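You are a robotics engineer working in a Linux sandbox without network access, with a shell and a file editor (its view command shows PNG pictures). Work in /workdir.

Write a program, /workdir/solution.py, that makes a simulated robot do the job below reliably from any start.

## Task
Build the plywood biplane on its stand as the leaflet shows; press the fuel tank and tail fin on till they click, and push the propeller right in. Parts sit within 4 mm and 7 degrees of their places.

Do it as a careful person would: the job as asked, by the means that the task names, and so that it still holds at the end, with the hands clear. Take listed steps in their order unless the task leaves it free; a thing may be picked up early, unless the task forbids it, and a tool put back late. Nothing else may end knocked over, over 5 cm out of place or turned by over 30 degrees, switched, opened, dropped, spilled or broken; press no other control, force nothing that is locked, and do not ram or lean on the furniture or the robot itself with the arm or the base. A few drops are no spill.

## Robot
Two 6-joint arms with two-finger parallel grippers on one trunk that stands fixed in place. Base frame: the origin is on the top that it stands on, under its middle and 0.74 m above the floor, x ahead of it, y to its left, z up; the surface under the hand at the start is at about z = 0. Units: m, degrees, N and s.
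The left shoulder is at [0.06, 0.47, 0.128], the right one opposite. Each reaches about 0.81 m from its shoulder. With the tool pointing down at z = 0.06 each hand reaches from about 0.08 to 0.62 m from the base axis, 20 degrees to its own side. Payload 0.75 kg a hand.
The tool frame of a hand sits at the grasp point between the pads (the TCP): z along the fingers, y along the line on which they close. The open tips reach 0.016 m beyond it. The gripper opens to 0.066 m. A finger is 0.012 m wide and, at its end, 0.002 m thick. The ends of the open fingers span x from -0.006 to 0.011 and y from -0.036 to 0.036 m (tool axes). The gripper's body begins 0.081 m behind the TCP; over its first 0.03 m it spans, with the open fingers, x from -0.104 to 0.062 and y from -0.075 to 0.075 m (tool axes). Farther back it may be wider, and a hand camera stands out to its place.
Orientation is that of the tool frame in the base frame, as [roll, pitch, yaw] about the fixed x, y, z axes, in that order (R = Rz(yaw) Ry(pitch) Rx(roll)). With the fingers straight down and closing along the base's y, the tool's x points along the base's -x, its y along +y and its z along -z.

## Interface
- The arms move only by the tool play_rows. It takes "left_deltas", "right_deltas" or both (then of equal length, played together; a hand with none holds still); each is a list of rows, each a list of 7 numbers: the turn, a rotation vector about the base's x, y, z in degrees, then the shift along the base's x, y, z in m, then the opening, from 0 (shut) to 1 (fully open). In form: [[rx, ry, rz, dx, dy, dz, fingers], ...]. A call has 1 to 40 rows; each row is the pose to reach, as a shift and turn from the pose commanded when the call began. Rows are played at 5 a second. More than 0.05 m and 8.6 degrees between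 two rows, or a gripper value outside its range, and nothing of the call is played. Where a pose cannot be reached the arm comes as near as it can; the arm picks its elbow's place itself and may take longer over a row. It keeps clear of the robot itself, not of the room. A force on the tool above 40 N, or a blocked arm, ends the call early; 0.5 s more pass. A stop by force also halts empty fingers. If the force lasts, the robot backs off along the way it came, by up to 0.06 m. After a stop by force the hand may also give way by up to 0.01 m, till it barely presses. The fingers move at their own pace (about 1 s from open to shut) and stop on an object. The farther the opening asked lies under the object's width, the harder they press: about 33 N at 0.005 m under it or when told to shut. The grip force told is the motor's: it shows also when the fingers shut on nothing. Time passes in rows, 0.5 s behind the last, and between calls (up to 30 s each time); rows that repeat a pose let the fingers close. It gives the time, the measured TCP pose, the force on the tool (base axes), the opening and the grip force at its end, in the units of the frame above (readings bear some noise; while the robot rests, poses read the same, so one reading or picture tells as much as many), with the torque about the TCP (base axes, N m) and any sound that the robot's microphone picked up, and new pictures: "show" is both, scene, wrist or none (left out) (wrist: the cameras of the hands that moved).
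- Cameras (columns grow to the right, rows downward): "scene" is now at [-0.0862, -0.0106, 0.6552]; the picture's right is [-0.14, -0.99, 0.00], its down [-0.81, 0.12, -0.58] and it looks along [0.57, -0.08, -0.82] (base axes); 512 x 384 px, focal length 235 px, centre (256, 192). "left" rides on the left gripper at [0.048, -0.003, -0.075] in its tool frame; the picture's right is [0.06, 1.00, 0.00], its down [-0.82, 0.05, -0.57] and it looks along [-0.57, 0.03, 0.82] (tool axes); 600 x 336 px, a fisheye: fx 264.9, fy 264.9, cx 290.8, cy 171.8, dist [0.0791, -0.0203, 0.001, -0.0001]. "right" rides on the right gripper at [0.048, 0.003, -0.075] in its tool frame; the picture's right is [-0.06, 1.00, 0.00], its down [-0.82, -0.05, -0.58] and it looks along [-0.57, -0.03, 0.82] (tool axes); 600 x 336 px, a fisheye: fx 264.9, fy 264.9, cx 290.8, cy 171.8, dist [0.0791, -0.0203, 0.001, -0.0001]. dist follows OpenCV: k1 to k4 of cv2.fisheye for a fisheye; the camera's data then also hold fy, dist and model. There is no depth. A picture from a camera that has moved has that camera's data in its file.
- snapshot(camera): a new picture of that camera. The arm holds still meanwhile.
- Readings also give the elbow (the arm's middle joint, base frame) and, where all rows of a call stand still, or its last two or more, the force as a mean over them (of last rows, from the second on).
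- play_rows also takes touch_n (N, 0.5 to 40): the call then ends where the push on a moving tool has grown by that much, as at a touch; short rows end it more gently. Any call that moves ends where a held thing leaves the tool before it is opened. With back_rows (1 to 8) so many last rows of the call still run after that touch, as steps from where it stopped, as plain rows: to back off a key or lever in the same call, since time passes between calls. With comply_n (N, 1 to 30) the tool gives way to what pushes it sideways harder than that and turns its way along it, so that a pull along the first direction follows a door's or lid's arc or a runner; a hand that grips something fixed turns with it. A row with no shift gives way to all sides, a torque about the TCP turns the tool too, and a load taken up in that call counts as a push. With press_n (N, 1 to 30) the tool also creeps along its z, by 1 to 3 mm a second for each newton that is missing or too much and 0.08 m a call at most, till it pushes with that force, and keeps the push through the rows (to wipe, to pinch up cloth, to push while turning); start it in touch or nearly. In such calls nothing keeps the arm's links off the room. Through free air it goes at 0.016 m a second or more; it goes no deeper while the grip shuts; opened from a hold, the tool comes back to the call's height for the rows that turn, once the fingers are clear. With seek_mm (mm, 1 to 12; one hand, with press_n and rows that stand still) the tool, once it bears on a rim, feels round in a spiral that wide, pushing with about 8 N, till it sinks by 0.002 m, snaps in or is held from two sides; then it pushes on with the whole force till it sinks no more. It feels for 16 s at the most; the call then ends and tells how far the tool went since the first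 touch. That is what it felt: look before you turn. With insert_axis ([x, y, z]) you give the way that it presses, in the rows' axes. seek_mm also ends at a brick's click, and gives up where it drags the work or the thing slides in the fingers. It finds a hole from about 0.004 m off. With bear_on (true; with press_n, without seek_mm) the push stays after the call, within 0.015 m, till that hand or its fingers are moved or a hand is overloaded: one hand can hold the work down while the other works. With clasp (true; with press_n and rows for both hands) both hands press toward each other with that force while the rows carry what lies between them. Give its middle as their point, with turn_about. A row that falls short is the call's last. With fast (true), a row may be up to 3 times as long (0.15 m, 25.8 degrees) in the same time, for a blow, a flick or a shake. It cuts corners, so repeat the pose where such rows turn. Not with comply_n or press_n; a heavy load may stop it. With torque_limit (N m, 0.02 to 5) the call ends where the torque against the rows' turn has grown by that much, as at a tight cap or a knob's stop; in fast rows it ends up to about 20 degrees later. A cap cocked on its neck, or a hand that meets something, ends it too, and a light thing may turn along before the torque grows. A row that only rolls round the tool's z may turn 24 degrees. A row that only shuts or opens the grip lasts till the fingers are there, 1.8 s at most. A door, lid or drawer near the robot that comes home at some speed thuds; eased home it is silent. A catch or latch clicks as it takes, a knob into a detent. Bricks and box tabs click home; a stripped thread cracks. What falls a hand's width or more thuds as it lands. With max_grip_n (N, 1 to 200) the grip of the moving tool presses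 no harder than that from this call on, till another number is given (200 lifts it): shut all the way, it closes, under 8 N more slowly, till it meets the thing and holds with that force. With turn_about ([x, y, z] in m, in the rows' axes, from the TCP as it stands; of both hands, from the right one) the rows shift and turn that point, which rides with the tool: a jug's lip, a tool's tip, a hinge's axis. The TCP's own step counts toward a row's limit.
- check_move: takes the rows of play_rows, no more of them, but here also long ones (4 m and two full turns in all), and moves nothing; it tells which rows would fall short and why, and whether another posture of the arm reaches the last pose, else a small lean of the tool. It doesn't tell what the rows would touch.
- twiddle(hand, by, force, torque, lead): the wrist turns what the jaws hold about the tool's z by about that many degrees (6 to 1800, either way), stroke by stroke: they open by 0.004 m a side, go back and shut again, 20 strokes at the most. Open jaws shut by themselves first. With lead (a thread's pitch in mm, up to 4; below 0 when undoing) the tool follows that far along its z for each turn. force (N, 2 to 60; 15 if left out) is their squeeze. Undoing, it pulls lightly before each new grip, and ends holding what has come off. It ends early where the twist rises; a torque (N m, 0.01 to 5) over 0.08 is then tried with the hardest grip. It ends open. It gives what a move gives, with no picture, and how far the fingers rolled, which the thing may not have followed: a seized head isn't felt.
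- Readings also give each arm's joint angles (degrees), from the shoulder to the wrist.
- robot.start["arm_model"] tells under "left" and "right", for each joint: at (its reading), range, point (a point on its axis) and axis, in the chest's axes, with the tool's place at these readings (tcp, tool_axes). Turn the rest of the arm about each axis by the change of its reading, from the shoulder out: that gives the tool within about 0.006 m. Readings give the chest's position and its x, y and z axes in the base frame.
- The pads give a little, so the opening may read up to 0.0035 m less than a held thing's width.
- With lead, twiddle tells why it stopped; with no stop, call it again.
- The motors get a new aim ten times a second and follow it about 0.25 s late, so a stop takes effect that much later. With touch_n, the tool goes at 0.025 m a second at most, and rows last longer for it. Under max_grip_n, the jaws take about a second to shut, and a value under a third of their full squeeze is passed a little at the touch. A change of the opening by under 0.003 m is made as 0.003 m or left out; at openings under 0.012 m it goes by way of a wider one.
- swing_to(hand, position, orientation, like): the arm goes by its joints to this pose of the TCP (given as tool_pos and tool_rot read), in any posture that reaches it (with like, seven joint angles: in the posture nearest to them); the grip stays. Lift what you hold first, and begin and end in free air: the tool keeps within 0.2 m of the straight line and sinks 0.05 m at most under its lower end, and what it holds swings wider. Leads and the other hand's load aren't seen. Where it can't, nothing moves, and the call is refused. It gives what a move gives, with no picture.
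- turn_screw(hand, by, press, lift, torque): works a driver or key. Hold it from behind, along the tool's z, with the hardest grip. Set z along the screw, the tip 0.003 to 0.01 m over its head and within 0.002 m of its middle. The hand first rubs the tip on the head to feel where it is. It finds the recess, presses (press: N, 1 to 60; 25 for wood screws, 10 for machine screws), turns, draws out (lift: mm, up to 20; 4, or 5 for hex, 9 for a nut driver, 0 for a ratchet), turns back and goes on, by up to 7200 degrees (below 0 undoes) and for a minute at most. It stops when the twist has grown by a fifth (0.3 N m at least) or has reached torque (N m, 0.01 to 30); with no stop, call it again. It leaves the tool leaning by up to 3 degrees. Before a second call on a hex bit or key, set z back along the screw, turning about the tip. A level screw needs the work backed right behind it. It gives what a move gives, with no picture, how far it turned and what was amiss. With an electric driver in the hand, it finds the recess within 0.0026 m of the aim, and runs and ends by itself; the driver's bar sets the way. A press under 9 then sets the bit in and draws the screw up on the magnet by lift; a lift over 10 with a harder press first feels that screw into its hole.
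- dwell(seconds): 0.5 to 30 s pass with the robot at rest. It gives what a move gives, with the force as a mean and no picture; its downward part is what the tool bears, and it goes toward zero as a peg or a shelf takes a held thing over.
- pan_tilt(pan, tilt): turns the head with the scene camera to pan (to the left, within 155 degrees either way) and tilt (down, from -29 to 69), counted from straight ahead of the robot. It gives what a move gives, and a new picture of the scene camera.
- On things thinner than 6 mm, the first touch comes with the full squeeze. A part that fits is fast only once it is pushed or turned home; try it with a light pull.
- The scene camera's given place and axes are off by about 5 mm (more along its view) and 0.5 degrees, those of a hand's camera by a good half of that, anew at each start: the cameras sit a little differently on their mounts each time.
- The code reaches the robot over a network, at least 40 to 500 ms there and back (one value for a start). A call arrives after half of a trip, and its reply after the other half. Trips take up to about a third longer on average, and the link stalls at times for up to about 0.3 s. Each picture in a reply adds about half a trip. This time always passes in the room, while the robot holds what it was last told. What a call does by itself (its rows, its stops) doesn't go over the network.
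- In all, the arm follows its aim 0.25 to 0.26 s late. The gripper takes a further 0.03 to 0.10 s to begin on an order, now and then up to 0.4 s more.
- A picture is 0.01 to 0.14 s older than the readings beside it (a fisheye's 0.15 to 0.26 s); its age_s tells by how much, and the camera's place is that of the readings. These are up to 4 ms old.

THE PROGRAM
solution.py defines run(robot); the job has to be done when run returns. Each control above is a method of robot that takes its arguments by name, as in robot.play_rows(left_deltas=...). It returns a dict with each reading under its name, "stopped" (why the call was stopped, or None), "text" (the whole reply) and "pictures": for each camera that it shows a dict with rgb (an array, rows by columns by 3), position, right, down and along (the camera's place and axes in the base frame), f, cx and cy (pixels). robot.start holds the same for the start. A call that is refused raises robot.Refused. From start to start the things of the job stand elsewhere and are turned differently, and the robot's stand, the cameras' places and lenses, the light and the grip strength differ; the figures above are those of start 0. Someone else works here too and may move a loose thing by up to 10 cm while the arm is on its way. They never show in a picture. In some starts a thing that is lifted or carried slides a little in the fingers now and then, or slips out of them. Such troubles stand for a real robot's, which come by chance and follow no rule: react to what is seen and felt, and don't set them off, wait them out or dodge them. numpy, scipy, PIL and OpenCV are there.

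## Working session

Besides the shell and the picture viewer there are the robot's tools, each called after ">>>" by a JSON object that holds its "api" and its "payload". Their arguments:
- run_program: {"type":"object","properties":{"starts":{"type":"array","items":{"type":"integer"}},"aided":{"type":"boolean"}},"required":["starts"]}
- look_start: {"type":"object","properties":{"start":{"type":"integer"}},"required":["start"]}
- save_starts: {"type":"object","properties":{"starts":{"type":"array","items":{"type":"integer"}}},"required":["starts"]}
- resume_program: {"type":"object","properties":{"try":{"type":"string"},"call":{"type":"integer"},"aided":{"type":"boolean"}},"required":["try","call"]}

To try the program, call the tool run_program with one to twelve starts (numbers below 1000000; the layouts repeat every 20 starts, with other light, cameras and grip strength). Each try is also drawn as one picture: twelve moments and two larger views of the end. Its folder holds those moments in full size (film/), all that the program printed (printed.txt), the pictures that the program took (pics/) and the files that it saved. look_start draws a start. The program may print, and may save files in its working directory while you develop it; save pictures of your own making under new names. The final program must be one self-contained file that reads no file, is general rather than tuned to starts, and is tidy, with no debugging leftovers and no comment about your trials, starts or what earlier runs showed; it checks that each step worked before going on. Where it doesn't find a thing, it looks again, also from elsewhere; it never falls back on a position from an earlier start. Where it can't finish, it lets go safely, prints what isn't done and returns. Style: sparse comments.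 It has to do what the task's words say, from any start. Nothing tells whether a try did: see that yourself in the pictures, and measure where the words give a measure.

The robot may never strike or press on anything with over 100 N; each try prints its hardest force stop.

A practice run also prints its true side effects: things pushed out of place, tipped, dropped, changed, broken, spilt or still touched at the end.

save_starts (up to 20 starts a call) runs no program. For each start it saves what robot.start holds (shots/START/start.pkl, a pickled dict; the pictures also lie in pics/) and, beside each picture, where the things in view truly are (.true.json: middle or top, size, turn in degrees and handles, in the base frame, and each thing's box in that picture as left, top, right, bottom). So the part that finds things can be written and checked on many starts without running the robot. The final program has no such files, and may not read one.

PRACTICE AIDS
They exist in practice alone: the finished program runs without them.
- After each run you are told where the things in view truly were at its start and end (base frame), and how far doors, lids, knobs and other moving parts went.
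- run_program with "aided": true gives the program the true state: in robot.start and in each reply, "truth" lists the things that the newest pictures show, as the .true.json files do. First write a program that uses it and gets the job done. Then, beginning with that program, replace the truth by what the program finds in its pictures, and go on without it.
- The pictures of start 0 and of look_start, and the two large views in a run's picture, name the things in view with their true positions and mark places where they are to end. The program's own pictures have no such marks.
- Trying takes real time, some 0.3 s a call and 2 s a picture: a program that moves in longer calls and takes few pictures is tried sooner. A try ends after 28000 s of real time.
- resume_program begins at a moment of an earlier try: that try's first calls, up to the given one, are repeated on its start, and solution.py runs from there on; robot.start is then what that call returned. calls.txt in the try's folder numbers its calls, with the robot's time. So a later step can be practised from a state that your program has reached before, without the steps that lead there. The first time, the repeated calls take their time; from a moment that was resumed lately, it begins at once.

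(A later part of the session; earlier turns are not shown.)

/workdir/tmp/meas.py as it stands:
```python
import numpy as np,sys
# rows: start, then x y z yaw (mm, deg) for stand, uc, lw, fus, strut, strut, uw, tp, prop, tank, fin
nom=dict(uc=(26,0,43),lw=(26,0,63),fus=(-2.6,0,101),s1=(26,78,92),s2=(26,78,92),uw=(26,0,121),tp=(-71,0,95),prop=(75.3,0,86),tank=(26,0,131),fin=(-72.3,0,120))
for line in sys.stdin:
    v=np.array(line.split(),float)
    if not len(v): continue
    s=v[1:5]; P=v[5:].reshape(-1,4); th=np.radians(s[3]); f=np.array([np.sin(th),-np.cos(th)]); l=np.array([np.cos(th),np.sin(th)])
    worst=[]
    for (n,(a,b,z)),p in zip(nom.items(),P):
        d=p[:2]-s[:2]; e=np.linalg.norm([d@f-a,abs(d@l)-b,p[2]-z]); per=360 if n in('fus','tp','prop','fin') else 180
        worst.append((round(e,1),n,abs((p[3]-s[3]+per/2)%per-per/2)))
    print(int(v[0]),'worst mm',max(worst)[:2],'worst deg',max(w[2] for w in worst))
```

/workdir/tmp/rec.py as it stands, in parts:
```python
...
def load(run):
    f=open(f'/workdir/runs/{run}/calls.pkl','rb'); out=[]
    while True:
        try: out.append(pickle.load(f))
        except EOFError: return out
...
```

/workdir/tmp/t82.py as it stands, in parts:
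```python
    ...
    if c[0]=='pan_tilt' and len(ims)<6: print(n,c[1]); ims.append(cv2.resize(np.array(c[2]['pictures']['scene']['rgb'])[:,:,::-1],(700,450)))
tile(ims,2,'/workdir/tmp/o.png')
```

View /workdir/runs/070_start469/film.png

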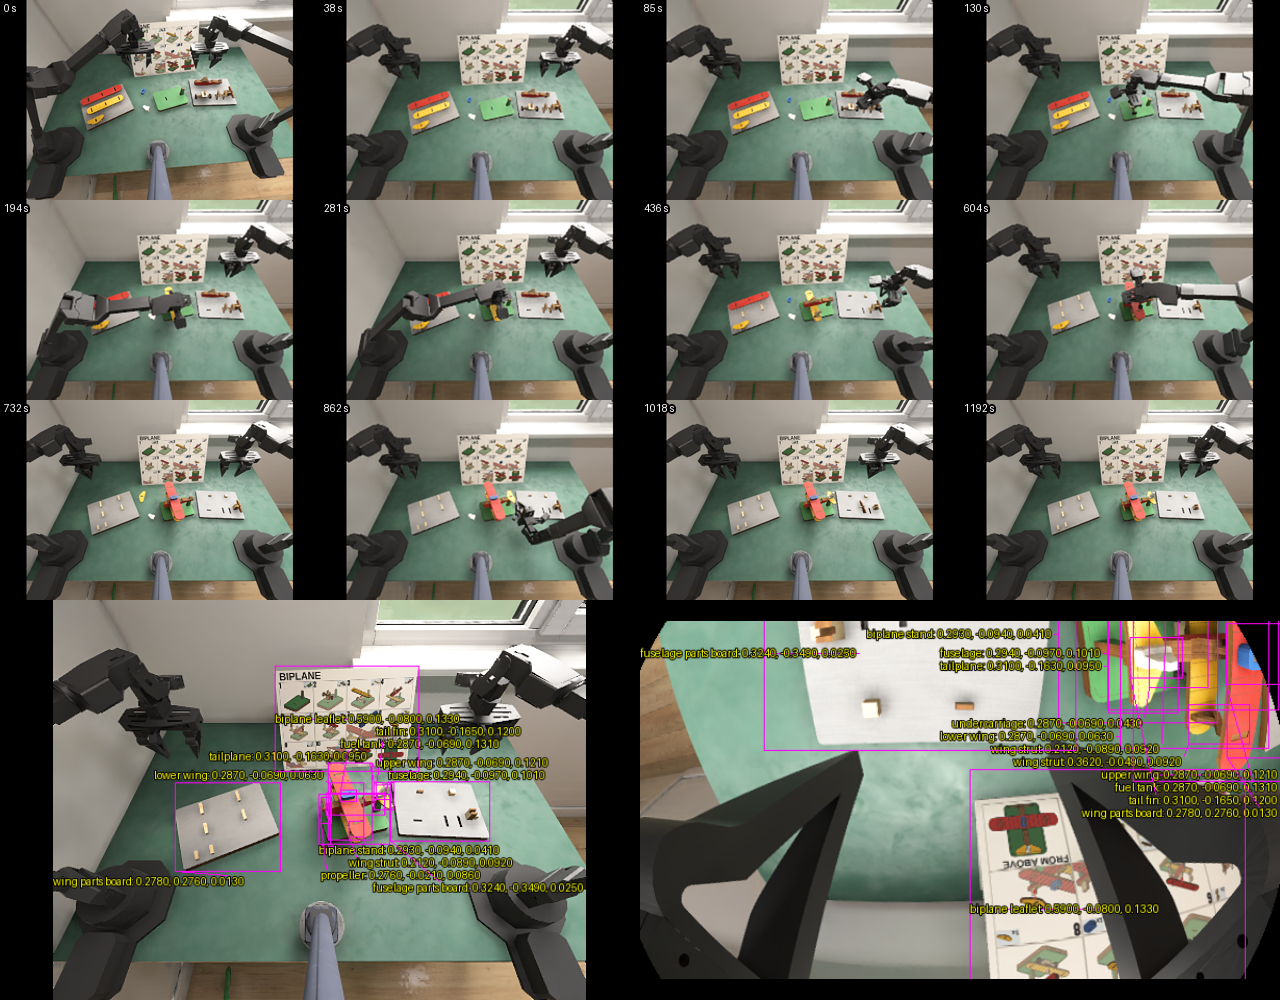

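>>> {"api": "run_program", "payload": {"starts": [476,477,478,479,480,481,482,483,484,485,486,487], "aided": false}}

```text
start 476: the program ran to its end; ended at 1841 s after 774 calls; force stops 0; side effects: none; picture: runs/071_start476/film.png
truly, at the start (base frame, m): biplane stand middle [0.324, 0.061, 0.041], turned -117.0 degrees; undercarriage middle [0.277, -0.122, 0.04], turned -94.0 degrees; lower wing middle [0.297, 0.391, 0.028], turned -79.0 degrees; fuselage middle [0.373, -0.179, 0.051], turned 176.0 degrees; wing strut middle [0.273, -0.204, 0.036], turned -94.0 degrees; wing strut middle [0.271, -0.242, 0.036], turned -94.0 degrees; upper wing middle [0.369, 0.405, 0.028], turned -79.0 degrees; tailplane middle [0.214, 0.448, 0.028], turned -79.0 degrees; propeller middle [0.284, -0.279, 0.043], turned -4.0 degrees; fuel tank middle [0.232, 0.356, 0.023], turned 11.0 degrees; tail fin middle [0.283, 0.232, 0.006], turned -81.0 degrees; fuselage parts board middle [0.32, -0.191, 0.025], turned -94.0 degrees; wing parts board middle [0.302, 0.392, 0.013], turned -79.0 degrees; biplane leaflet middle [0.602, 0.09, 0.133], turned -88.0 degrees
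truly, at the end (base frame, m): biplane stand middle [0.32, 0.057, 0.041], turned -116.0 degrees; undercarriage middle [0.297, 0.069, 0.043], turned -116.0 degrees; lower wing middle [0.297, 0.069, 0.063], turned -117.0 degrees; fuselage middle [0.322, 0.055, 0.101], turned -118.0 degrees; wing strut middle [0.262, -0.001, 0.092], turned 64.0 degrees; wing strut middle [0.331, 0.139, 0.092], turned -116.0 degrees; upper wing middle [0.297, 0.069, 0.121], turned -116.0 degrees; tailplane middle [0.383, 0.023, 0.095], turned -118.0 degrees; propeller middle [0.252, 0.092, 0.086], turned -118.0 degrees; fuel tank middle [0.297, 0.069, 0.131], turned 62.0 degrees; tail fin middle [0.384, 0.023, 0.12], turned -119.0 degrees; wing parts board middle [0.302, 0.392, 0.013], turned -79.0 degrees; fuselage parts board middle [0.318, -0.192, 0.025], turned -93.0 degrees; biplane leaflet middle [0.602, 0.09, 0.133], turned -88.0 degrees
the strut has turned in the fingers
the strut is not where it should be
the fingers did not close on the strut
the fingers did not close on the strut
the fingers did not close on the strut
The biplane is built.

start 477: the program ran to its end; ended at 1008 s after 463 calls; force stops 0; side effects: none; picture: runs/071_start477/film.png
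truly, at the start (base frame, m): biplane stand middle [0.285, 0.077, 0.041], turned 89.0 degrees; undercarriage middle [0.311, -0.128, 0.04], turned -88.0 degrees; lower wing middle [0.328, 0.439, 0.028], turned -90.0 degrees; fuselage middle [0.413, -0.175, 0.051], turned -178.0 degrees; wing strut middle [0.316, -0.21, 0.036], turned -88.0 degrees; wing strut middle [0.317, -0.248, 0.036], turned -88.0 degrees; upper wing middle [0.401, 0.439, 0.028], turned -90.0 degrees; tailplane middle [0.258, 0.512, 0.028], turned -90.0 degrees; propeller middle [0.335, -0.284, 0.043], turned 2.0 degrees; fuel tank middle [0.192, 0.434, 0.007], turned -107.0 degrees; tail fin middle [0.153, 0.268, 0.006], turned -55.0 degrees; fuselage parts board middle [0.361, -0.192, 0.025], turned -88.0 degrees; wing parts board middle [0.333, 0.439, 0.013], turned -90.0 degrees; biplane leaflet middle [0.606, 0.045, 0.133], turned -89.0 degrees
truly, at the end (base frame, m): biplane stand middle [0.283, 0.074, 0.041], turned 88.0 degrees; undercarriage middle [0.31, 0.073, 0.043], turned -92.0 degrees; lower wing middle [0.31, 0.073, 0.063], turned -92.0 degrees; fuselage middle [0.281, 0.073, 0.101], turned 89.0 degrees; wing strut middle [0.313, 0.151, 0.092], turned 88.0 degrees; wing strut middle [0.306, -0.005, 0.092], turned -92.0 degrees; upper wing middle [0.31, 0.073, 0.121], turned -93.0 degrees; tailplane middle [0.213, 0.074, 0.095], turned 89.0 degrees; propeller middle [0.36, 0.072, 0.086], turned 88.0 degrees; fuel tank middle [0.31, 0.073, 0.131], turned -91.0 degrees; tail fin middle [0.211, 0.075, 0.12], turned 90.0 degrees; wing parts board middle [0.333, 0.439, 0.013], turned -90.0 degrees; fuselage parts board middle [0.36, -0.193, 0.025], turned -88.0 degrees; biplane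 leaflet middle [0.606, 0.045, 0.133], turned -89.0 degrees
the upper wing is not home
The biplane is built.

start 478: the program ran to its end; ended at 1126 s after 489 calls; force stops 0; side effects: none; picture: runs/071_start478/film.png
truly, at the start (base frame, m): biplane stand middle [0.297, 0.077, 0.041], turned -100.0 degrees; undercarriage middle [0.363, -0.335, 0.036], turned 172.0 degrees; lower wing middle [0.334, 0.433, 0.028], turned -79.0 degrees; fuselage middle [0.446, 0.17, 0.035], turned 3.0 degrees; wing strut middle [0.304, -0.181, 0.036], turned -92.0 degrees; wing strut middle [0.303, -0.219, 0.036], turned -92.0 degrees; upper wing middle [0.406, 0.447, 0.028], turned -79.0 degrees; tailplane middle [0.251, 0.491, 0.028], turned -79.0 degrees; propeller middle [0.318, -0.256, 0.043], turned -2.0 degrees; fuel tank middle [0.292, 0.261, 0.007], turned 53.0 degrees; tail fin middle [0.253, 0.191, 0.006], turned -174.0 degrees; fuselage parts board middle [0.351, -0.167, 0.025], turned -92.0 degrees; wing parts board middle [0.339, 0.434, 0.013], turned -79.0 degrees; biplane leaflet middle [0.604, 0.146, 0.133], turned -93.0 degrees
truly, at the end (base frame, m): biplane stand middle [0.295, 0.074, 0.041], turned -99.0 degrees; undercarriage middle [0.27, 0.078, 0.043], turned -99.0 degrees; lower wing middle [0.27, 0.078, 0.063], turned -99.0 degrees; fuselage middle [0.298, 0.073, 0.101], turned -100.0 degrees; wing strut middle [0.257, 0.001, 0.092], turned -99.0 degrees; wing strut middle [0.282, 0.155, 0.092], turned -99.0 degrees; upper wing middle [0.27, 0.078, 0.121], turned -99.0 degrees; tailplane middle [0.365, 0.062, 0.095], turned -100.0 degrees; propeller middle [0.221, 0.087, 0.086], turned -101.0 degrees; fuel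 tank middle [0.27, 0.078, 0.131], turned 81.0 degrees; tail fin middle [0.367, 0.062, 0.12], turned -100.0 degrees; wing parts board middle [0.339, 0.434, 0.013], turned -79.0 degrees; fuselage parts board middle [0.35, -0.168, 0.025], turned -92.0 degrees; biplane leaflet middle [0.604, 0.146, 0.133], turned -93.0 degrees
a move ended early: stopped in row 15 (left hand): the held thing left the tool; the commanded pose is now the measured one
The biplane is built.

start 479: the program ran to its end; ended at 966 s after 451 calls; force stops 0; side effects: none; picture: runs/071_start479/film.png
truly, at the start (base frame, m): biplane stand middle [0.278, -0.049, 0.041], turned 89.0 degrees; undercarriage middle [0.116, -0.16, 0.036], turned 63.0 degrees; lower wing middle [0.27, 0.259, 0.028], turned -58.0 degrees; fuselage middle [0.177, -0.342, 0.035], turned -178.0 degrees; wing strut middle [0.29, -0.36, 0.036], turned -88.0 degrees; wing strut middle [0.291, -0.398, 0.036], turned -88.0 degrees; upper wing middle [0.332, 0.297, 0.028], turned -58.0 degrees; tailplane middle [0.172, 0.282, 0.028], turned -58.0 degrees; propeller middle [0.308, -0.434, 0.043], turned 2.0 degrees; fuel tank middle [0.214, 0.152, 0.016], turned 87.0 degrees; tail fin middle [0.208, 0.118, 0.006], turned 121.0 degrees; fuselage parts board middle [0.336, -0.343, 0.025], turned -88.0 degrees; wing parts board middle [0.274, 0.261, 0.013], turned -58.0 degrees; biplane leaflet middle [0.616, -0.034, 0.133], turned -88.0 degrees
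truly, at the end (base frame, m): biplane stand middle [0.278, -0.05, 0.041], turned 88.0 degrees; undercarriage middle [0.304, -0.051, 0.043], turned -92.0 degrees; lower wing middle [0.303, -0.051, 0.063], turned -91.0 degrees; fuselage middle [0.275, -0.049, 0.101], turned 88.0 degrees; wing strut middle [0.305, 0.027, 0.092], turned -91.0 degrees; wing strut middle [0.301, -0.129, 0.092], turned -91.0 degrees; upper wing middle [0.304, -0.05, 0.121], turned -92.0 degrees; tailplane middle [0.207, -0.047, 0.095], turned 89.0 degrees; propeller middle [0.353, -0.052, 0.086], turned 89.0 degrees; fuel tank middle [0.304, -0.05, 0.131], turned 88.0 degrees; tail fin middle [0.205, -0.047, 0.12], turned 88.0 degrees; fuselage parts board middle [0.335, -0.343, 0.025], turned -88.0 degrees; wing parts board middle [0.274, 0.261, 0.013], turned -58.0 degrees; biplane leaflet middle [0.616, -0.034, 0.133], turned -88.0 degrees
The biplane is built.

start 480: the program ran to its end; ended at 1573 s after 663 calls; force stops 0; side effects: none; picture: runs/071_start480/film.png
truly, at the start (base frame, m): biplane stand middle [0.252, -0.013, 0.041], turned 118.0 degrees; undercarriage middle [0.281, -0.161, 0.036], turned 176.0 degrees; lower wing middle [0.275, 0.263, 0.028], turned -91.0 degrees; fuselage middle [0.29, -0.547, 0.035], turned -94.0 degrees; wing strut middle [0.247, -0.376, 0.036], turned -93.0 degrees; wing strut middle [0.244, -0.414, 0.036], turned -93.0 degrees; upper wing middle [0.348, 0.262, 0.028], turned -91.0 degrees; tailplane middle [0.206, 0.336, 0.028], turned -91.0 degrees; propeller middle [0.258, -0.452, 0.043], turned -3.0 degrees; fuel tank middle [0.135, 0.202, 0.007], turned 89.0 degrees; tail fin middle [0.203, 0.177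, 0.038], turned -1.0 degrees; biplane leaflet middle [0.534, -0.045, 0.133], turned -93.0 degrees; wing parts board middle [0.28, 0.263, 0.013], turned -91.0 degrees; fuselage parts board middle [0.293, -0.363, 0.025], turned -93.0 degrees
truly, at the end (base frame, m): biplane stand middle [0.2, 0.008, 0.041], turned 114.0 degrees; undercarriage middle [0.224, 0.019, 0.043], turned 114.0 degrees; lower wing middle [0.224, 0.019, 0.063], turned -66.0 degrees; fuselage middle [0.198, 0.008, 0.101], turned 114.0 degrees; wing strut middle [0.192, 0.09, 0.092], turned -66.0 degrees; wing strut middle [0.255, -0.052, 0.092], turned -66.0 degrees; upper wing middle [0.223, 0.019, 0.121], turned -66.0 degrees; tailplane middle [0.135, -0.02, 0.095], turned 114.0 degrees; propeller middle [0.269, 0.04, 0.086], turned 114.0 degrees; fuel tank middle [0.224, 0.019, 0.131], turned -65.0 degrees; tail fin middle [0.134, -0.021, 0.12], turned 114.0 degrees; fuselage parts board middle [0.292, -0.363, 0.025], turned -94.0 degrees; wing parts board middle [0.281, 0.263, 0.013], turned -91.0 degrees; biplane leaflet middle [0.534, -0.045, 0.133], turned -93.0 degrees
a move ended early: stopped in row 8 (right hand): the held thing left the tool; the commanded pose is now the measured one
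the upper wing is not home
the upper wing is not home
the tank is not where it should be
the model is askew
The biplane is built.

start 481: the program ran to its end; ended at 966 s after 438 calls; force stops 0; side effects: none; picture: runs/071_start481/film.png
truly, at the start (base frame, m): biplane stand middle [0.328, 0.07, 0.041], turned -101.0 degrees; undercarriage middle [0.294, -0.165, 0.04], turned -83.0 degrees; lower wing middle [0.33, 0.356, 0.028], turned -94.0 degrees; fuselage middle [0.167, -0.164, 0.035], turned -166.0 degrees; wing strut middle [0.307, -0.246, 0.036], turned -83.0 degrees; wing strut middle [0.312, -0.284, 0.036], turned -83.0 degrees; upper wing middle [0.403, 0.35, 0.028], turned -94.0 degrees; tailplane middle [0.265, 0.433, 0.028], turned -94.0 degrees; propeller middle [0.332, -0.318, 0.043], turned 7.0 degrees; fuel tank middle [0.194, 0.308, 0.007], turned 14.0 degrees; tail fin middle [0.17, 0.223, 0.006], turned -116.0 degrees; wing parts board middle [0.335, 0.355, 0.013], turned -94.0 degrees; fuselage parts board middle [0.35, -0.224, 0.025], turned -83.0 degrees; biplane leaflet middle [0.602, 0.047, 0.133], turned -93.0 degrees
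truly, at the end (base frame, m): biplane stand middle [0.325, 0.066, 0.041], turned -100.0 degrees; undercarriage middle [0.3, 0.07, 0.043], turned -100.0 degrees; lower wing middle [0.3, 0.07, 0.063], turned -99.0 degrees; fuselage middle [0.328, 0.066, 0.101], turned -98.0 degrees; wing strut middle [0.288, -0.007, 0.092], turned -99.0 degrees; wing strut middle [0.311, 0.147, 0.092], turned -99.0 degrees; upper wing middle [0.3, 0.07, 0.121], turned -99.0 degrees; tailplane middle [0.396, 0.057, 0.095], turned -98.0 degrees; propeller middle [0.251, 0.077, 0.086], turned -98.0 degrees; fuel tank middle [0.3, 0.07, 0.131], turned 82.0 degrees; tail fin middle [0.397, 0.056, 0.12], turned -98.0 degrees; wing parts board middle [0.335, 0.355, 0.013], turned -94.0 degrees; fuselage parts board middle [0.35, -0.225, 0.025], turned -83.0 degrees; biplane leaflet middle [0.602, 0.047, 0.133], turned -93.0 degrees
The biplane is built.

start 482: the program ran to its end; ended at 1091 s after 505 calls; force stops 0; side effects: none; picture: runs/071_start482/film.png
truly, at the start (base frame, m): biplane stand middle [0.299, 0.051, 0.041], turned 159.0 degrees; undercarriage middle [0.118, -0.034, 0.036], turned -122.0 degrees; lower wing middle [0.281, 0.391, 0.028], turned -93.0 degrees; fuselage middle [0.322, -0.239, 0.051], turned -178.0 degrees; wing strut middle [0.225, -0.273, 0.036], turned -88.0 degrees; wing strut middle [0.226, -0.311, 0.036], turned -88.0 degrees; upper wing middle [0.354, 0.388, 0.028], turned -93.0 degrees; tailplane middle [0.213, 0.467, 0.028], turned -93.0 degrees; propeller middle [0.243, -0.347, 0.043], turned 2.0 degrees; fuel tank middle [0.168, 0.298, 0.015], turned -94.0 degrees; tail fin middle [0.166, 0.157, 0.006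], turned 32.0 degrees; wing parts board middle [0.286, 0.391, 0.013], turned -93.0 degrees; biplane leaflet middle [0.524, 0.098, 0.133], turned -93.0 degrees; fuselage parts board middle [0.27, -0.255, 0.025], turned -88.0 degrees
truly, at the end (base frame, m): biplane stand middle [0.3, 0.05, 0.041], turned 158.0 degrees; undercarriage middle [0.309, 0.075, 0.043], turned 159.0 degrees; lower wing middle [0.309, 0.074, 0.063], turned -21.0 degrees; fuselage middle [0.299, 0.048, 0.101], turned 159.0 degrees; wing strut middle [0.236, 0.103, 0.092], turned -21.0 degrees; wing strut middle [0.382, 0.046, 0.092], turned -21.0 degrees; upper wing middle [0.309, 0.075, 0.121], turned -21.0 degrees; tailplane middle [0.275, -0.016, 0.095], turned 160.0 degrees; propeller middle [0.326, 0.121, 0.086], turned 159.0 degrees; fuel tank middle [0.309, 0.075, 0.131], turned -21.0 degrees; tail fin middle [0.274, -0.017, 0.12], turned 159.0 degrees; wing parts board middle [0.286, 0.391, 0.013], turned -93.0 degrees; fuselage parts board middle [0.268, -0.256, 0.025], turned -88.0 degrees; biplane leaflet middle [0.545, 0.094, 0.133], turned -92.0 degrees
a move ended early: stopped in row 26 (left hand): the held thing left the tool; the commanded pose is now the measured one
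The biplane is built.

start 483: the program ran to its end; ended at 1154 s after 477 calls; force stops 0; side effects: none; picture: runs/071_start483/film.png
truly, at the start (base frame, m): biplane stand middle [0.305, 0.044, 0.041], turned 93.0 degrees; undercarriage middle [0.153, -0.343, 0.036], turned 90.0 degrees; lower wing middle [0.27, 0.344, 0.028], turned -108.0 degrees; fuselage middle [0.14, -0.102, 0.035], turned 177.0 degrees; wing strut middle [0.24, -0.277, 0.036], turned -91.0 degrees; wing strut middle [0.24, -0.315, 0.036], turned -91.0 degrees; upper wing middle [0.339, 0.322, 0.028], turned -108.0 degrees; tailplane middle [0.224, 0.435, 0.028], turned -108.0 degrees; propeller middle [0.256, -0.351, 0.043], turned -1.0 degrees; fuel tank middle [0.157, 0.367, 0.007], turned 52.0 degrees; tail fin middle [0.21, 0.198, 0.006], turned 143.0 degrees; wing parts board middle [0.274, 0.343, 0.013], turned -108.0 degrees; biplane leaflet middle [0.546, 0.076, 0.133], turned -92.0 degrees; fuselage parts board middle [0.287, -0.261, 0.025], turned -91.0 degrees
truly, at the end (base frame, m): biplane stand middle [0.302, 0.04, 0.041], turned 91.0 degrees; undercarriage middle [0.328, 0.041, 0.043], turned -89.0 degrees; lower wing middle [0.328, 0.041, 0.063], turned -89.0 degrees; fuselage middle [0.3, 0.04, 0.101], turned 92.0 degrees; wing strut middle [0.327, 0.119, 0.092], turned 91.0 degrees; wing strut middle [0.329, -0.037, 0.092], turned -89.0 degrees; upper wing middle [0.328, 0.041, 0.121], turned -89.0 degrees; tailplane middle [0.231, 0.038, 0.095], turned 92.0 degrees; propeller middle [0.378, 0.043, 0.086], turned 92.0 degrees; fuel tank middle [0.328, 0.041, 0.131], turned 92.0 degrees; tail fin middle [0.23, 0.038, 0.12], turned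 93.0 degrees; wing parts board middle [0.274, 0.343, 0.013], turned -108.0 degrees; fuselage parts board middle [0.286, -0.262, 0.025], turned -91.0 degrees; biplane leaflet middle [0.546, 0.076, 0.133], turned -92.0 degrees
The biplane is built.

start 484: the program ran to its end; ended at 1077 s after 495 calls; force stops 0; side effects: none; picture: runs/071_start484/film.png
truly, at the start (base frame, m): biplane stand middle [0.248, -0.054, 0.041], turned -91.0 degrees; undercarriage middle [0.252, -0.292, 0.04], turned -86.0 degrees; lower wing middle [0.291, 0.18, 0.028], turned -86.0 degrees; fuselage middle [0.251, -0.171, 0.035], turned -72.0 degrees; wing strut middle [0.26, -0.374, 0.036], turned -86.0 degrees; wing strut middle [0.262, -0.412, 0.036], turned -86.0 degrees; upper wing middle [0.364, 0.185, 0.028], turned -86.0 degrees; tailplane middle [0.216, 0.248, 0.028], turned -86.0 degrees; propeller middle [0.281, -0.447, 0.043], turned 4.0 degrees; fuel tank middle [0.222, 0.154, 0.023], turned 4.0 degrees; tail fin middle [0.127, 0.126, 0.006], turned -52.0 degrees; wing parts board middle [0.296, 0.18, 0.013], turned -86.0 degrees; biplane leaflet middle [0.568, -0.005, 0.133], turned -89.0 degrees; fuselage parts board middle [0.304, -0.355, 0.025], turned -86.0 degrees
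truly, at the end (base frame, m): biplane stand middle [0.248, -0.056, 0.041], turned -91.0 degrees; undercarriage middle [0.222, -0.056, 0.043], turned -91.0 degrees; lower wing middle [0.222, -0.056, 0.063], turned -90.0 degrees; fuselage middle [0.25, -0.056, 0.101], turned -90.0 degrees; wing strut middle [0.222, -0.134, 0.092], turned -90.0 degrees; wing strut middle [0.222, 0.022, 0.092], turned -90.0 degrees; upper wing middle [0.222, -0.056, 0.121], turned -90.0 degrees; tailplane middle [0.319, -0.055, 0.095], turned -91.0 degrees; propeller middle [0.172, -0.056, 0.086], turned -89.0 degrees; fuel tank middle [0.222, -0.056, 0.131], turned -90.0 degrees; tail fin middle [0.32, -0.056, 0.12], turned -90.0 degrees; fuselage parts board middle [0.303, -0.355, 0.025], turned -86.0 degrees; wing parts board middle [0.296, 0.18, 0.013], turned -86.0 degrees; biplane leaflet middle [0.568, -0.005, 0.133], turned -89.0 degrees
The biplane is built.

start 485: the program ran to its end; ended at 976 s after 455 calls; force stops 0; side effects: none; picture: runs/071_start485/film.png
truly, at the start (base frame, m): biplane stand middle [0.318, -0.022, 0.041], turned 159.0 degrees; undercarriage middle [0.301, -0.227, 0.04], turned -95.0 degrees; lower wing middle [0.341, 0.3, 0.028], turned -91.0 degrees; fuselage middle [0.396, -0.286, 0.051], turned 175.0 degrees; wing strut middle [0.296, -0.308, 0.036], turned -95.0 degrees; wing strut middle [0.292, -0.346, 0.036], turned -95.0 degrees; upper wing middle [0.414, 0.298, 0.028], turned -91.0 degrees; tailplane middle [0.271, 0.374, 0.028], turned -91.0 degrees; propeller middle [0.305, -0.384, 0.043], turned -5.0 degrees; fuel tank middle [0.274, 0.211, 0.023], turned -106.0 degrees; tail fin middle [0.362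, 0.132, 0.006], turned -140.0 degrees; fuselage parts board middle [0.343, -0.297, 0.025], turned -95.0 degrees; wing parts board middle [0.346, 0.3, 0.013], turned -91.0 degrees; biplane leaflet middle [0.585, 0.051, 0.133], turned -86.0 degrees
truly, at the end (base frame, m): biplane stand middle [0.316, -0.026, 0.041], turned 160.0 degrees; undercarriage middle [0.325, -0.001, 0.043], turned -20.0 degrees; lower wing middle [0.325, -0.001, 0.063], turned -19.0 degrees; fuselage middle [0.315, -0.028, 0.101], turned 159.0 degrees; wing strut middle [0.252, 0.025, 0.092], turned -19.0 degrees; wing strut middle [0.399, -0.026, 0.092], turned -19.0 degrees; upper wing middle [0.325, -0.001, 0.121], turned -19.0 degrees; tailplane middle [0.291, -0.092, 0.095], turned 160.0 degrees; propeller middle [0.342, 0.046, 0.086], turned 159.0 degrees; fuel tank middle [0.325, -0.001, 0.131], turned -21.0 degrees; tail fin middle [0.29, -0.093, 0.12], turned 159.0 degrees; fuselage parts board middle [0.341, -0.297, 0.025], turned -95.0 degrees; wing parts board middle [0.346, 0.3, 0.013], turned -91.0 degrees; biplane leaflet middle [0.585, 0.051, 0.133], turned -86.0 degrees
The biplane is built.

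start 486: the program ran to its end; ended at 1276 s after 530 calls; force stops 0; side effects: none; picture: runs/071_start486/film.png
truly, at the start (base frame, m): biplane stand middle [0.301, 0.059, 0.041], turned -69.0 degrees; undercarriage middle [0.055, -0.098, 0.036], turned 94.0 degrees; lower wing middle [0.332, 0.325, 0.028], turned -94.0 degrees; fuselage middle [0.372, -0.19, 0.051], turned -165.0 degrees; wing strut middle [0.286, -0.247, 0.036], turned -75.0 degrees; wing strut middle [0.296, -0.283, 0.036], turned -75.0 degrees; upper wing middle [0.405, 0.321, 0.028], turned -94.0 degrees; tailplane middle [0.266, 0.402, 0.028], turned -94.0 degrees; propeller middle [0.321, -0.314, 0.043], turned 15.0 degrees; fuel tank middle [0.189, 0.376, 0.007], turned 151.0 degrees; tail fin middle [0.196, 0.222, 0.009], turned -153.0 degrees; fuselage parts board middle [0.326, -0.219, 0.025], turned -75.0 degrees; wing parts board middle [0.337, 0.325, 0.013], turned -94.0 degrees; biplane leaflet middle [0.598, 0.066, 0.133], turned -95.0 degrees
truly, at the end (base frame, m): biplane stand middle [0.301, 0.058, 0.041], turned -69.0 degrees; undercarriage middle [0.277, 0.048, 0.043], turned -69.0 degrees; lower wing middle [0.277, 0.048, 0.063], turned 111.0 degrees; fuselage middle [0.303, 0.059, 0.101], turned -68.0 degrees; wing strut middle [0.304, -0.025, 0.092], turned -69.0 degrees; wing strut middle [0.249, 0.121, 0.092], turned -70.0 degrees; upper wing middle [0.277, 0.048, 0.121], turned -70.0 degrees; tailplane middle [0.367, 0.084, 0.095], turned -69.0 degrees; propeller middle [0.23, 0.03, 0.086], turned -67.0 degrees; fuel tank middle [0.277, 0.048, 0.131], turned 111.0 degrees; tail fin middle [0.368, 0.085, 0.12], turned -68.0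 degrees; wing parts board middle [0.337, 0.325, 0.013], turned -94.0 degrees; fuselage parts board middle [0.324, -0.221, 0.025], turned -74.0 degrees; biplane leaflet middle [0.598, 0.066, 0.133], turned -95.0 degrees
the lower wing is not where it should be
a move ended early: stopped in row 7 (right hand): the held thing left the tool; the commanded pose is now the measured one
The biplane is built.

start 487: the program ran to its end; ended at 988 s after 465 calls; force stops 0; side effects: none; picture: runs/071_start487/film.png
truly, at the start (base frame, m): biplane stand middle [0.286, 0.019, 0.041], turned -26.0 degrees; undercarriage middle [0.305, -0.179, 0.04], turned -93.0 degrees; lower wing middle [0.333, 0.362, 0.028], turned -85.0 degrees; fuselage middle [0.402, -0.235, 0.051], turned 177.0 degrees; wing strut middle [0.303, -0.261, 0.036], turned -93.0 degrees; wing strut middle [0.3, -0.299, 0.036], turned -93.0 degrees; upper wing middle [0.406, 0.369, 0.028], turned -85.0 degrees; tailplane middle [0.256, 0.427, 0.028], turned -85.0 degrees; propeller middle [0.314, -0.336, 0.043], turned -3.0 degrees; fuel tank middle [0.191, 0.33, 0.007], turned 93.0 degrees; tail fin middle [0.155, 0.189, 0.006], turned 44.0 degrees; fuselage parts board middle [0.349, -0.248, 0.025], turned -93.0 degrees; wing parts board middle [0.338, 0.363, 0.013], turned -85.0 degrees; biplane leaflet middle [0.596, 0.088, 0.133], turned -92.0 degrees
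truly, at the end (base frame, m): biplane stand middle [0.286, 0.019, 0.041], turned -26.0 degrees; undercarriage middle [0.274, -0.005, 0.043], turned -26.0 degrees; lower wing middle [0.274, -0.005, 0.063], turned -25.0 degrees; fuselage middle [0.286, 0.021, 0.101], turned -25.0 degrees; wing strut middle [0.344, -0.039, 0.092], turned -25.0 degrees; wing strut middle [0.204, 0.029, 0.092], turned -25.0 degrees; upper wing middle [0.274, -0.005, 0.121], turned 154.0 degrees; tailplane middle [0.315, 0.083, 0.095], turned -25.0 degrees; propeller middle [0.253, -0.05, 0.086], turned -25.0 degrees; fuel tank middle [0.274, -0.005, 0.131], turned -25.0 degrees; tail fin middle [0.316, 0.085, 0.12], turned -25.0 degrees; wing parts board middle [0.338, 0.363, 0.013], turned -85.0 degrees; fuselage parts board middle [0.349, -0.248, 0.025], turned -93.0 degrees; biplane leaflet middle [0.596, 0.088, 0.133], turned -92.0 degrees
a move ended early: stopped in row 9 (left hand): the held thing left the tool; the commanded pose is now the measured one
The biplane is built.
```

```bash
cd /workdir; python3 tmp/meas.py <<'E'
476 320 57 41 -116 297 69 43 -116 297 69 63 -117 322 55 101 -118 262 -1 92 64 331 139 92 -116 297 69 121 -116 383 23 95 -118 252 92 86 -118 297 69 131 62 384 23 120 -119
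477 283 74 41 88 310 73 43 -92 310 73 63 -92 281 73 101 89 313 151 92 88 306 -5 92 -92 310 73 121 -93 213 74 95 89 360 72 86 88 310 73 131 -91 211 75 120 90
478 295 74 41 -99 270 78 43 -99 270 78 63 -99 298 73 101 -100 257 1 92 -99 282 155 92 -99 270 78 121 -99 365 62 95 -100 221 87 86 -101 270 78 131 81 367 62 120 -100
479 278 -50 41 88 304 -51 43 -92 303 -51 63 -91 275 -49 101 88 305 27 92 -91 301 -129 92 -91 304 -50 121 -92 207 -47 95 89 353 -52 86 89 304 -50 131 88 205 -47 120 88
480 200 8 41 114 224 19 43 114 224 19 63 -66 198 8 101 114 192 90 92 -66 255 -52 92 -66 223 19 121 -66 135 -20 95 114 269 40 86 114 224 19 131 -65 134 -21 120 114
481 325 66 41 -100 300 70 43 -100 300 70 63 -99 328 66 101 -98 288 -7 92 -99 311 147 92 -99 300 70 121 -99 396 57 95 -98 251 77 86 -98 300 70 131 82 397 56 120 -98
482 300 50 41 158 309 75 43 159 309 74 63 -21 299 48 101 159 236 103 92 -21 382 46 92 -21 309 75 121 -21 275 -16 95 160 326 121 86 159 309 75 131 -21 274 -17 120 159
483 302 40 41 91 328 41 43 -89 328 41 63 -89 300 40 101 92 327 119 92 91 329 -37 92 -89 328 41 121 -89 231 38 95 92 378 43 86 92 328 41 131 92 230 38 120 93
484 248 -56 41 -91 222 -56 43 -91 222 -56 63 -90 250 -56 101 -90 222 -134 92 -90 222 22 92 -90 222 -56 121 -90 319 -55 95 -91 172 -56 86 -89 222 -56 131 -90 320 -56 120 -90
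485 316 -26 41 160 325 -1 43 -20 325 -1 63 -19 315 -28 101 159 252 25 92 -19 399 -26 92 -19 325 -1 121 -19 291 -92 95 160 342 46 86 159 325 -1 131 -21 290 -93 120 159
486 301 58 41 -69 277 48 43 -69 277 48 63 111 303 59 101 -68 304 -25 92 -69 249 121 92 -70 277 48 121 -70 367 84 95 -69 230 30 86 -67 277 48 131 111 368 85 120 -68
487 286 19 41 -26 274 -5 43 -26 274 -5 63 -25 286 21 101 -25 344 -39 92 -25 204 29 92 -25 274 -5 121 154 315 83 95 -25 253 -50 86 -25 274 -5 131 -25 316 85 120 -25
E
ls runs/071_start482/pics/*scene.png runs/071_start480/pics/*scene.png | tr '\n' ' '
```

```text
476 worst mm (np.float64(3.0), 'tp') worst deg 3.0
477 worst mm (np.float64(2.7), 'tp') worst deg 2.0
478 worst mm (np.float64(1.3), 'prop') worst deg 2.0
479 worst mm (np.float64(1.7), 's1') worst deg 1.0
480 worst mm (np.float64(1.4), 'prop') worst deg 1.0
481 worst mm (np.float64(3.5), 'tp') worst deg 2.0
482 worst mm (np.float64(2.5), 'prop') worst deg 2.0
483 worst mm (np.float64(1.8), 'prop') worst deg 2.0
484 worst mm (np.float64(2.2), 'tp') worst deg 2.0
485 worst mm (np.float64(2.4), 's2') worst deg 1.0
486 worst mm (np.float64(1.2), 'prop') worst deg 2.0
487 worst mm (np.float64(2.1), 'tp') worst deg 1.0
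runs/071_start480/pics/000_scene.png runs/071_start480/pics/018_scene.png runs/071_start480/pics/032_scene.png runs/071_start480/pics/041_scene.png runs/071_start480/pics/054_scene.png runs/071_start480/pics/063_scene.png runs/071_start480/pics/169_scene.png runs/071_start482/pics/000_scene.png runs/071_start482/pics/018_scene.png runs/071_start482/pics/031_scene.png runs/071_start482/pics/046_scene.png runs/071_start482/pics/053_scene.png runs/071_start482/pics/357_scene.png 
```

View /workdir/runs/071_start482/film.png

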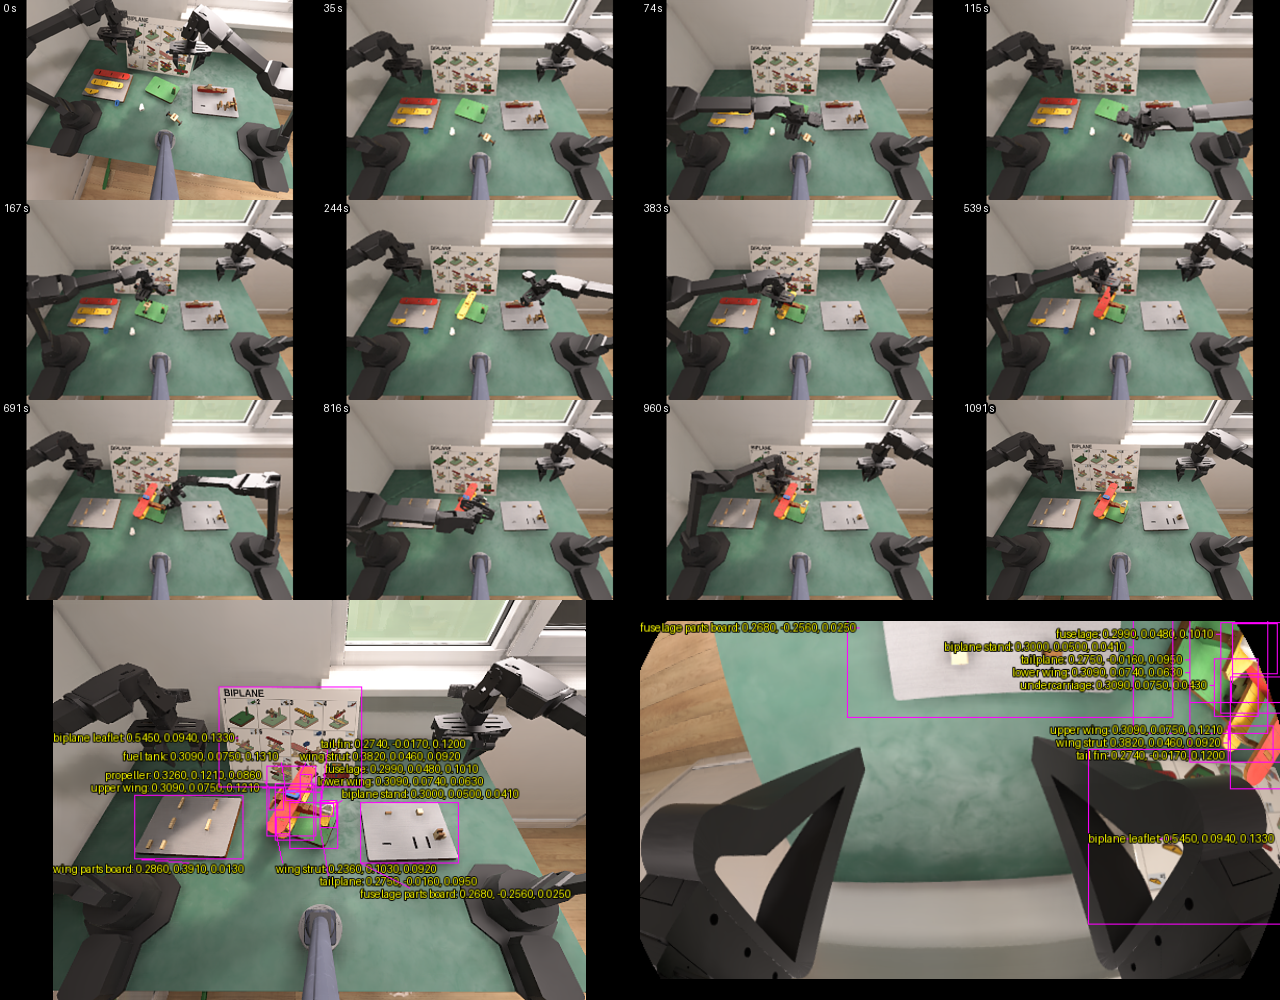

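View /workdir/runs/071_start480/film.png

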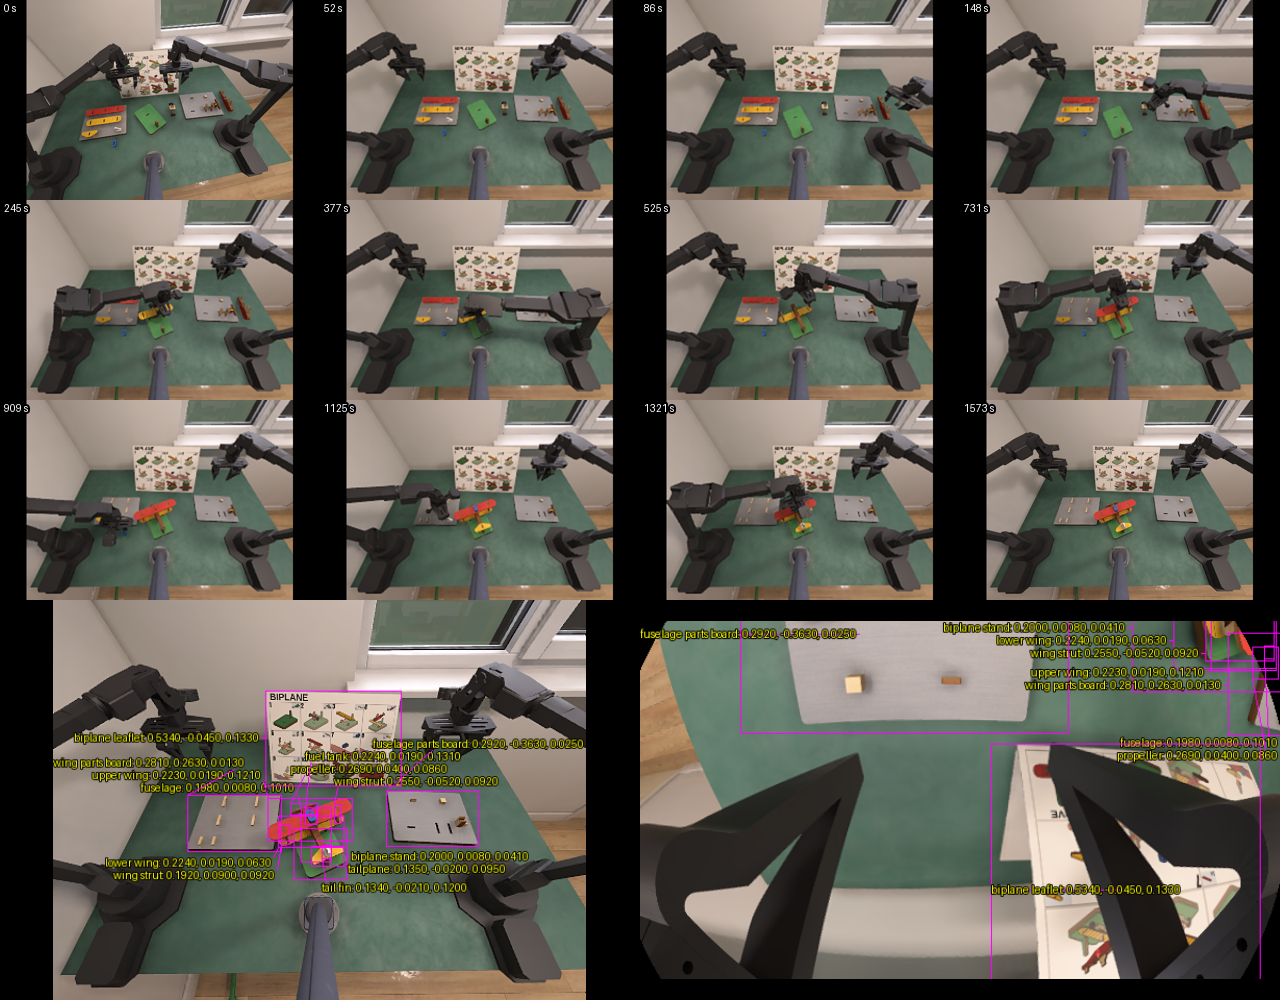

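```bash
cd /workdir; python3 - <<'E'
import json,glob,cv2,numpy as np
d='runs/071_start482/'
for f in sorted(glob.glob(d+'pics/0[0-2]*.json')):
    j=json.load(open(f)); print(f.split('/')[-1], np.round(j.get('position'),3), np.round(j.get('along'),2))
fs=sorted(glob.glob(d+'film/*.png'))
ims=[cv2.imread(f) for f in fs]
print(ims[0].shape)
crop=[cv2.resize(i[60:230,130:330],None,fx=2,fy=2) for i in ims]
for c,f in zip(crop,fs): cv2.putText(c,f.split('/')[-1],(5,20),0,.6,(0,0,255),2)
cv2.imwrite('tmp/o.png',np.vstack([np.hstack(crop[i:i+4]) for i in (0,4,8)]))
E
grep -n "def survey" -A45 src/h_find.py; grep -n "def clear_view" -A22 src/h_find.py
```

```text
000_left.json [0.29  0.246 0.317] [ 0.56  0.04 -0.83]
000_right.json [ 0.238 -0.042  0.319] [ 0.57 -0.04 -0.82]
000_scene.json [-0.097  0.009  0.644] [ 0.44  0.06 -0.9 ]
002_left.json [0.29  0.246 0.316] [ 0.56  0.04 -0.83]
005_left.json [0.29  0.246 0.317] [ 0.56  0.04 -0.83]
007_left.json [0.29  0.246 0.317] [ 0.56  0.04 -0.83]
009_right.json [ 0.238 -0.042  0.32 ] [ 0.57 -0.05 -0.82]
012_right.json [ 0.238 -0.042  0.319] [ 0.57 -0.04 -0.82]
014_right.json [ 0.238 -0.042  0.319] [ 0.57 -0.04 -0.82]
018_scene.json [-0.086 -0.     0.655] [ 0.57 -0.   -0.82]
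020_right.json [ 0.19  -0.316  0.24 ] [ 0.53  0.26 -0.81]
024_left.json [0.166 0.329 0.219] [ 0.64  0.42 -0.64]
028_right.json [ 0.19  -0.062  0.216] [ 0.57  0.52 -0.63]
(400, 640, 3)
259:    def survey(self):
260-        rig = self.rig
261-        for arm in rig.arms:
262-            if not arm.looks:
263-                rig.calibrate(arm)
264-        for picture in self.overviews(HIGH_POINTS):
265-            self.find_furniture(picture)
266-            if all(t.found for t in (*self.furniture.values(), self.leaflet)):
267-                break
268-        # The wall on the left leaves a margin beside the boards.
269-        rig.wall = max([rig.wall] + [apply(T, s.corners)[:, 1].max() + .13 for name in HOLDERS for s, T in self.furniture[name].bodies()])
270-        self.world.mat[:, 1] = rig.wall - 1.2, rig.wall - .02
271-        for name in ('fuselage board', 'wing board', 'stand'):
272-            board = self.furniture[name]
273-            if not board.found:
274-                raise Trouble('the %s is not to be seen' % name)
275-            held = [p for p in self.parts if p.parent is board]
276-            self.inspect(board, *held, distance=.25)
277-            if not board.seen or board.fit.support < .55:
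278-                self.look_over()
279-                self.inspect(board, *held, distance=.25)
280-            for part in held:
281-                part.found = part.seen
282-        for part in self.parts:
283-            if not part.found:
284-                self.search(part)
285-
286-    def clear_view(self):
287-        for arm in self.rig.arms:
288-            self.rig.park(arm)
289-
290-    def viewpoint(self, points, distance, arms, visited, thing, side):
291-        """An arm, and a pose from which its camera has a good view of the points."""
292-        rig, options, centre = self.rig, [], points.mean(0)
293-        for arm in arms:
294-            eye = arm.camera.T[:3, 3]
295-            for yaw, lean in itertools.product(range(0, 360, 15), (0, 15, 30, 45)):
296-                R = rz(yaw * DEG) @ DOWN @ ry(-lean * DEG)
297-                T = pose(R, centre - R @ (eye + SIGHT * distance))
298-                cost = strain(arm, [T]) * .7 + abs(lean - 15) / 40 + norm(ik(arm.side, T) - arm.q) * .3 + 4 * (R @ SIGHT) @ side
299-                options.append((cost + sum(3 * np.exp(-(norm(apply(T, eye) - v) / distance * 1.5) ** 2) for v in visited), arm, T))
300-        best, others = (np.inf, None, None), self.world.bodies(thing, *rig.arms)
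301-        for cost, arm, T in sorted(options, key=lambda o: o[0]):
302-            if cost >= best[0]:
303-                break
304-            eye = apply(T, arm.camera.T[:3, 3])
286:    def clear_view(self):
287-        for arm in self.rig.arms:
288-            self.rig.park(arm)
289-
290-    def viewpoint(self, points, distance, arms, visited, thing, side):
291-        """An arm, and a pose from which its camera has a good view of the points."""
292-        rig, options, centre = self.rig, [], points.mean(0)
293-        for arm in arms:
294-            eye = arm.camera.T[:3, 3]
295-            for yaw, lean in itertools.product(range(0, 360, 15), (0, 15, 30, 45)):
296-                R = rz(yaw * DEG) @ DOWN @ ry(-lean * DEG)
297-                T = pose(R, centre - R @ (eye + SIGHT * distance))
298-                cost = strain(arm, [T]) * .7 + abs(lean - 15) / 40 + norm(ik(arm.side, T) - arm.q) * .3 + 4 * (R @ SIGHT) @ side
299-                options.append((cost + sum(3 * np.exp(-(norm(apply(T, eye) - v) / distance * 1.5) ** 2) for v in visited), arm, T))
300-        best, others = (np.inf, None, None), self.world.bodies(thing, *rig.arms)
301-        for cost, arm, T in sorted(options, key=lambda o: o[0]):
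302-            if cost >= best[0]:
303-                break
304-            eye = apply(T, arm.camera.T[:3, 3])
305-            far = norm(points - eye, axis=1)
306-            cost += 4 * (cast(others, eye, (points - eye) / far[:, None])[0] < far - 3 * MM).mean()
307-            if cost < best[0] and rig.room(arm, ik(arm.side, T), others + (thing.bodies() if thing else []), .021, WIDEST) > .02:
308-                best = cost, arm, T
```

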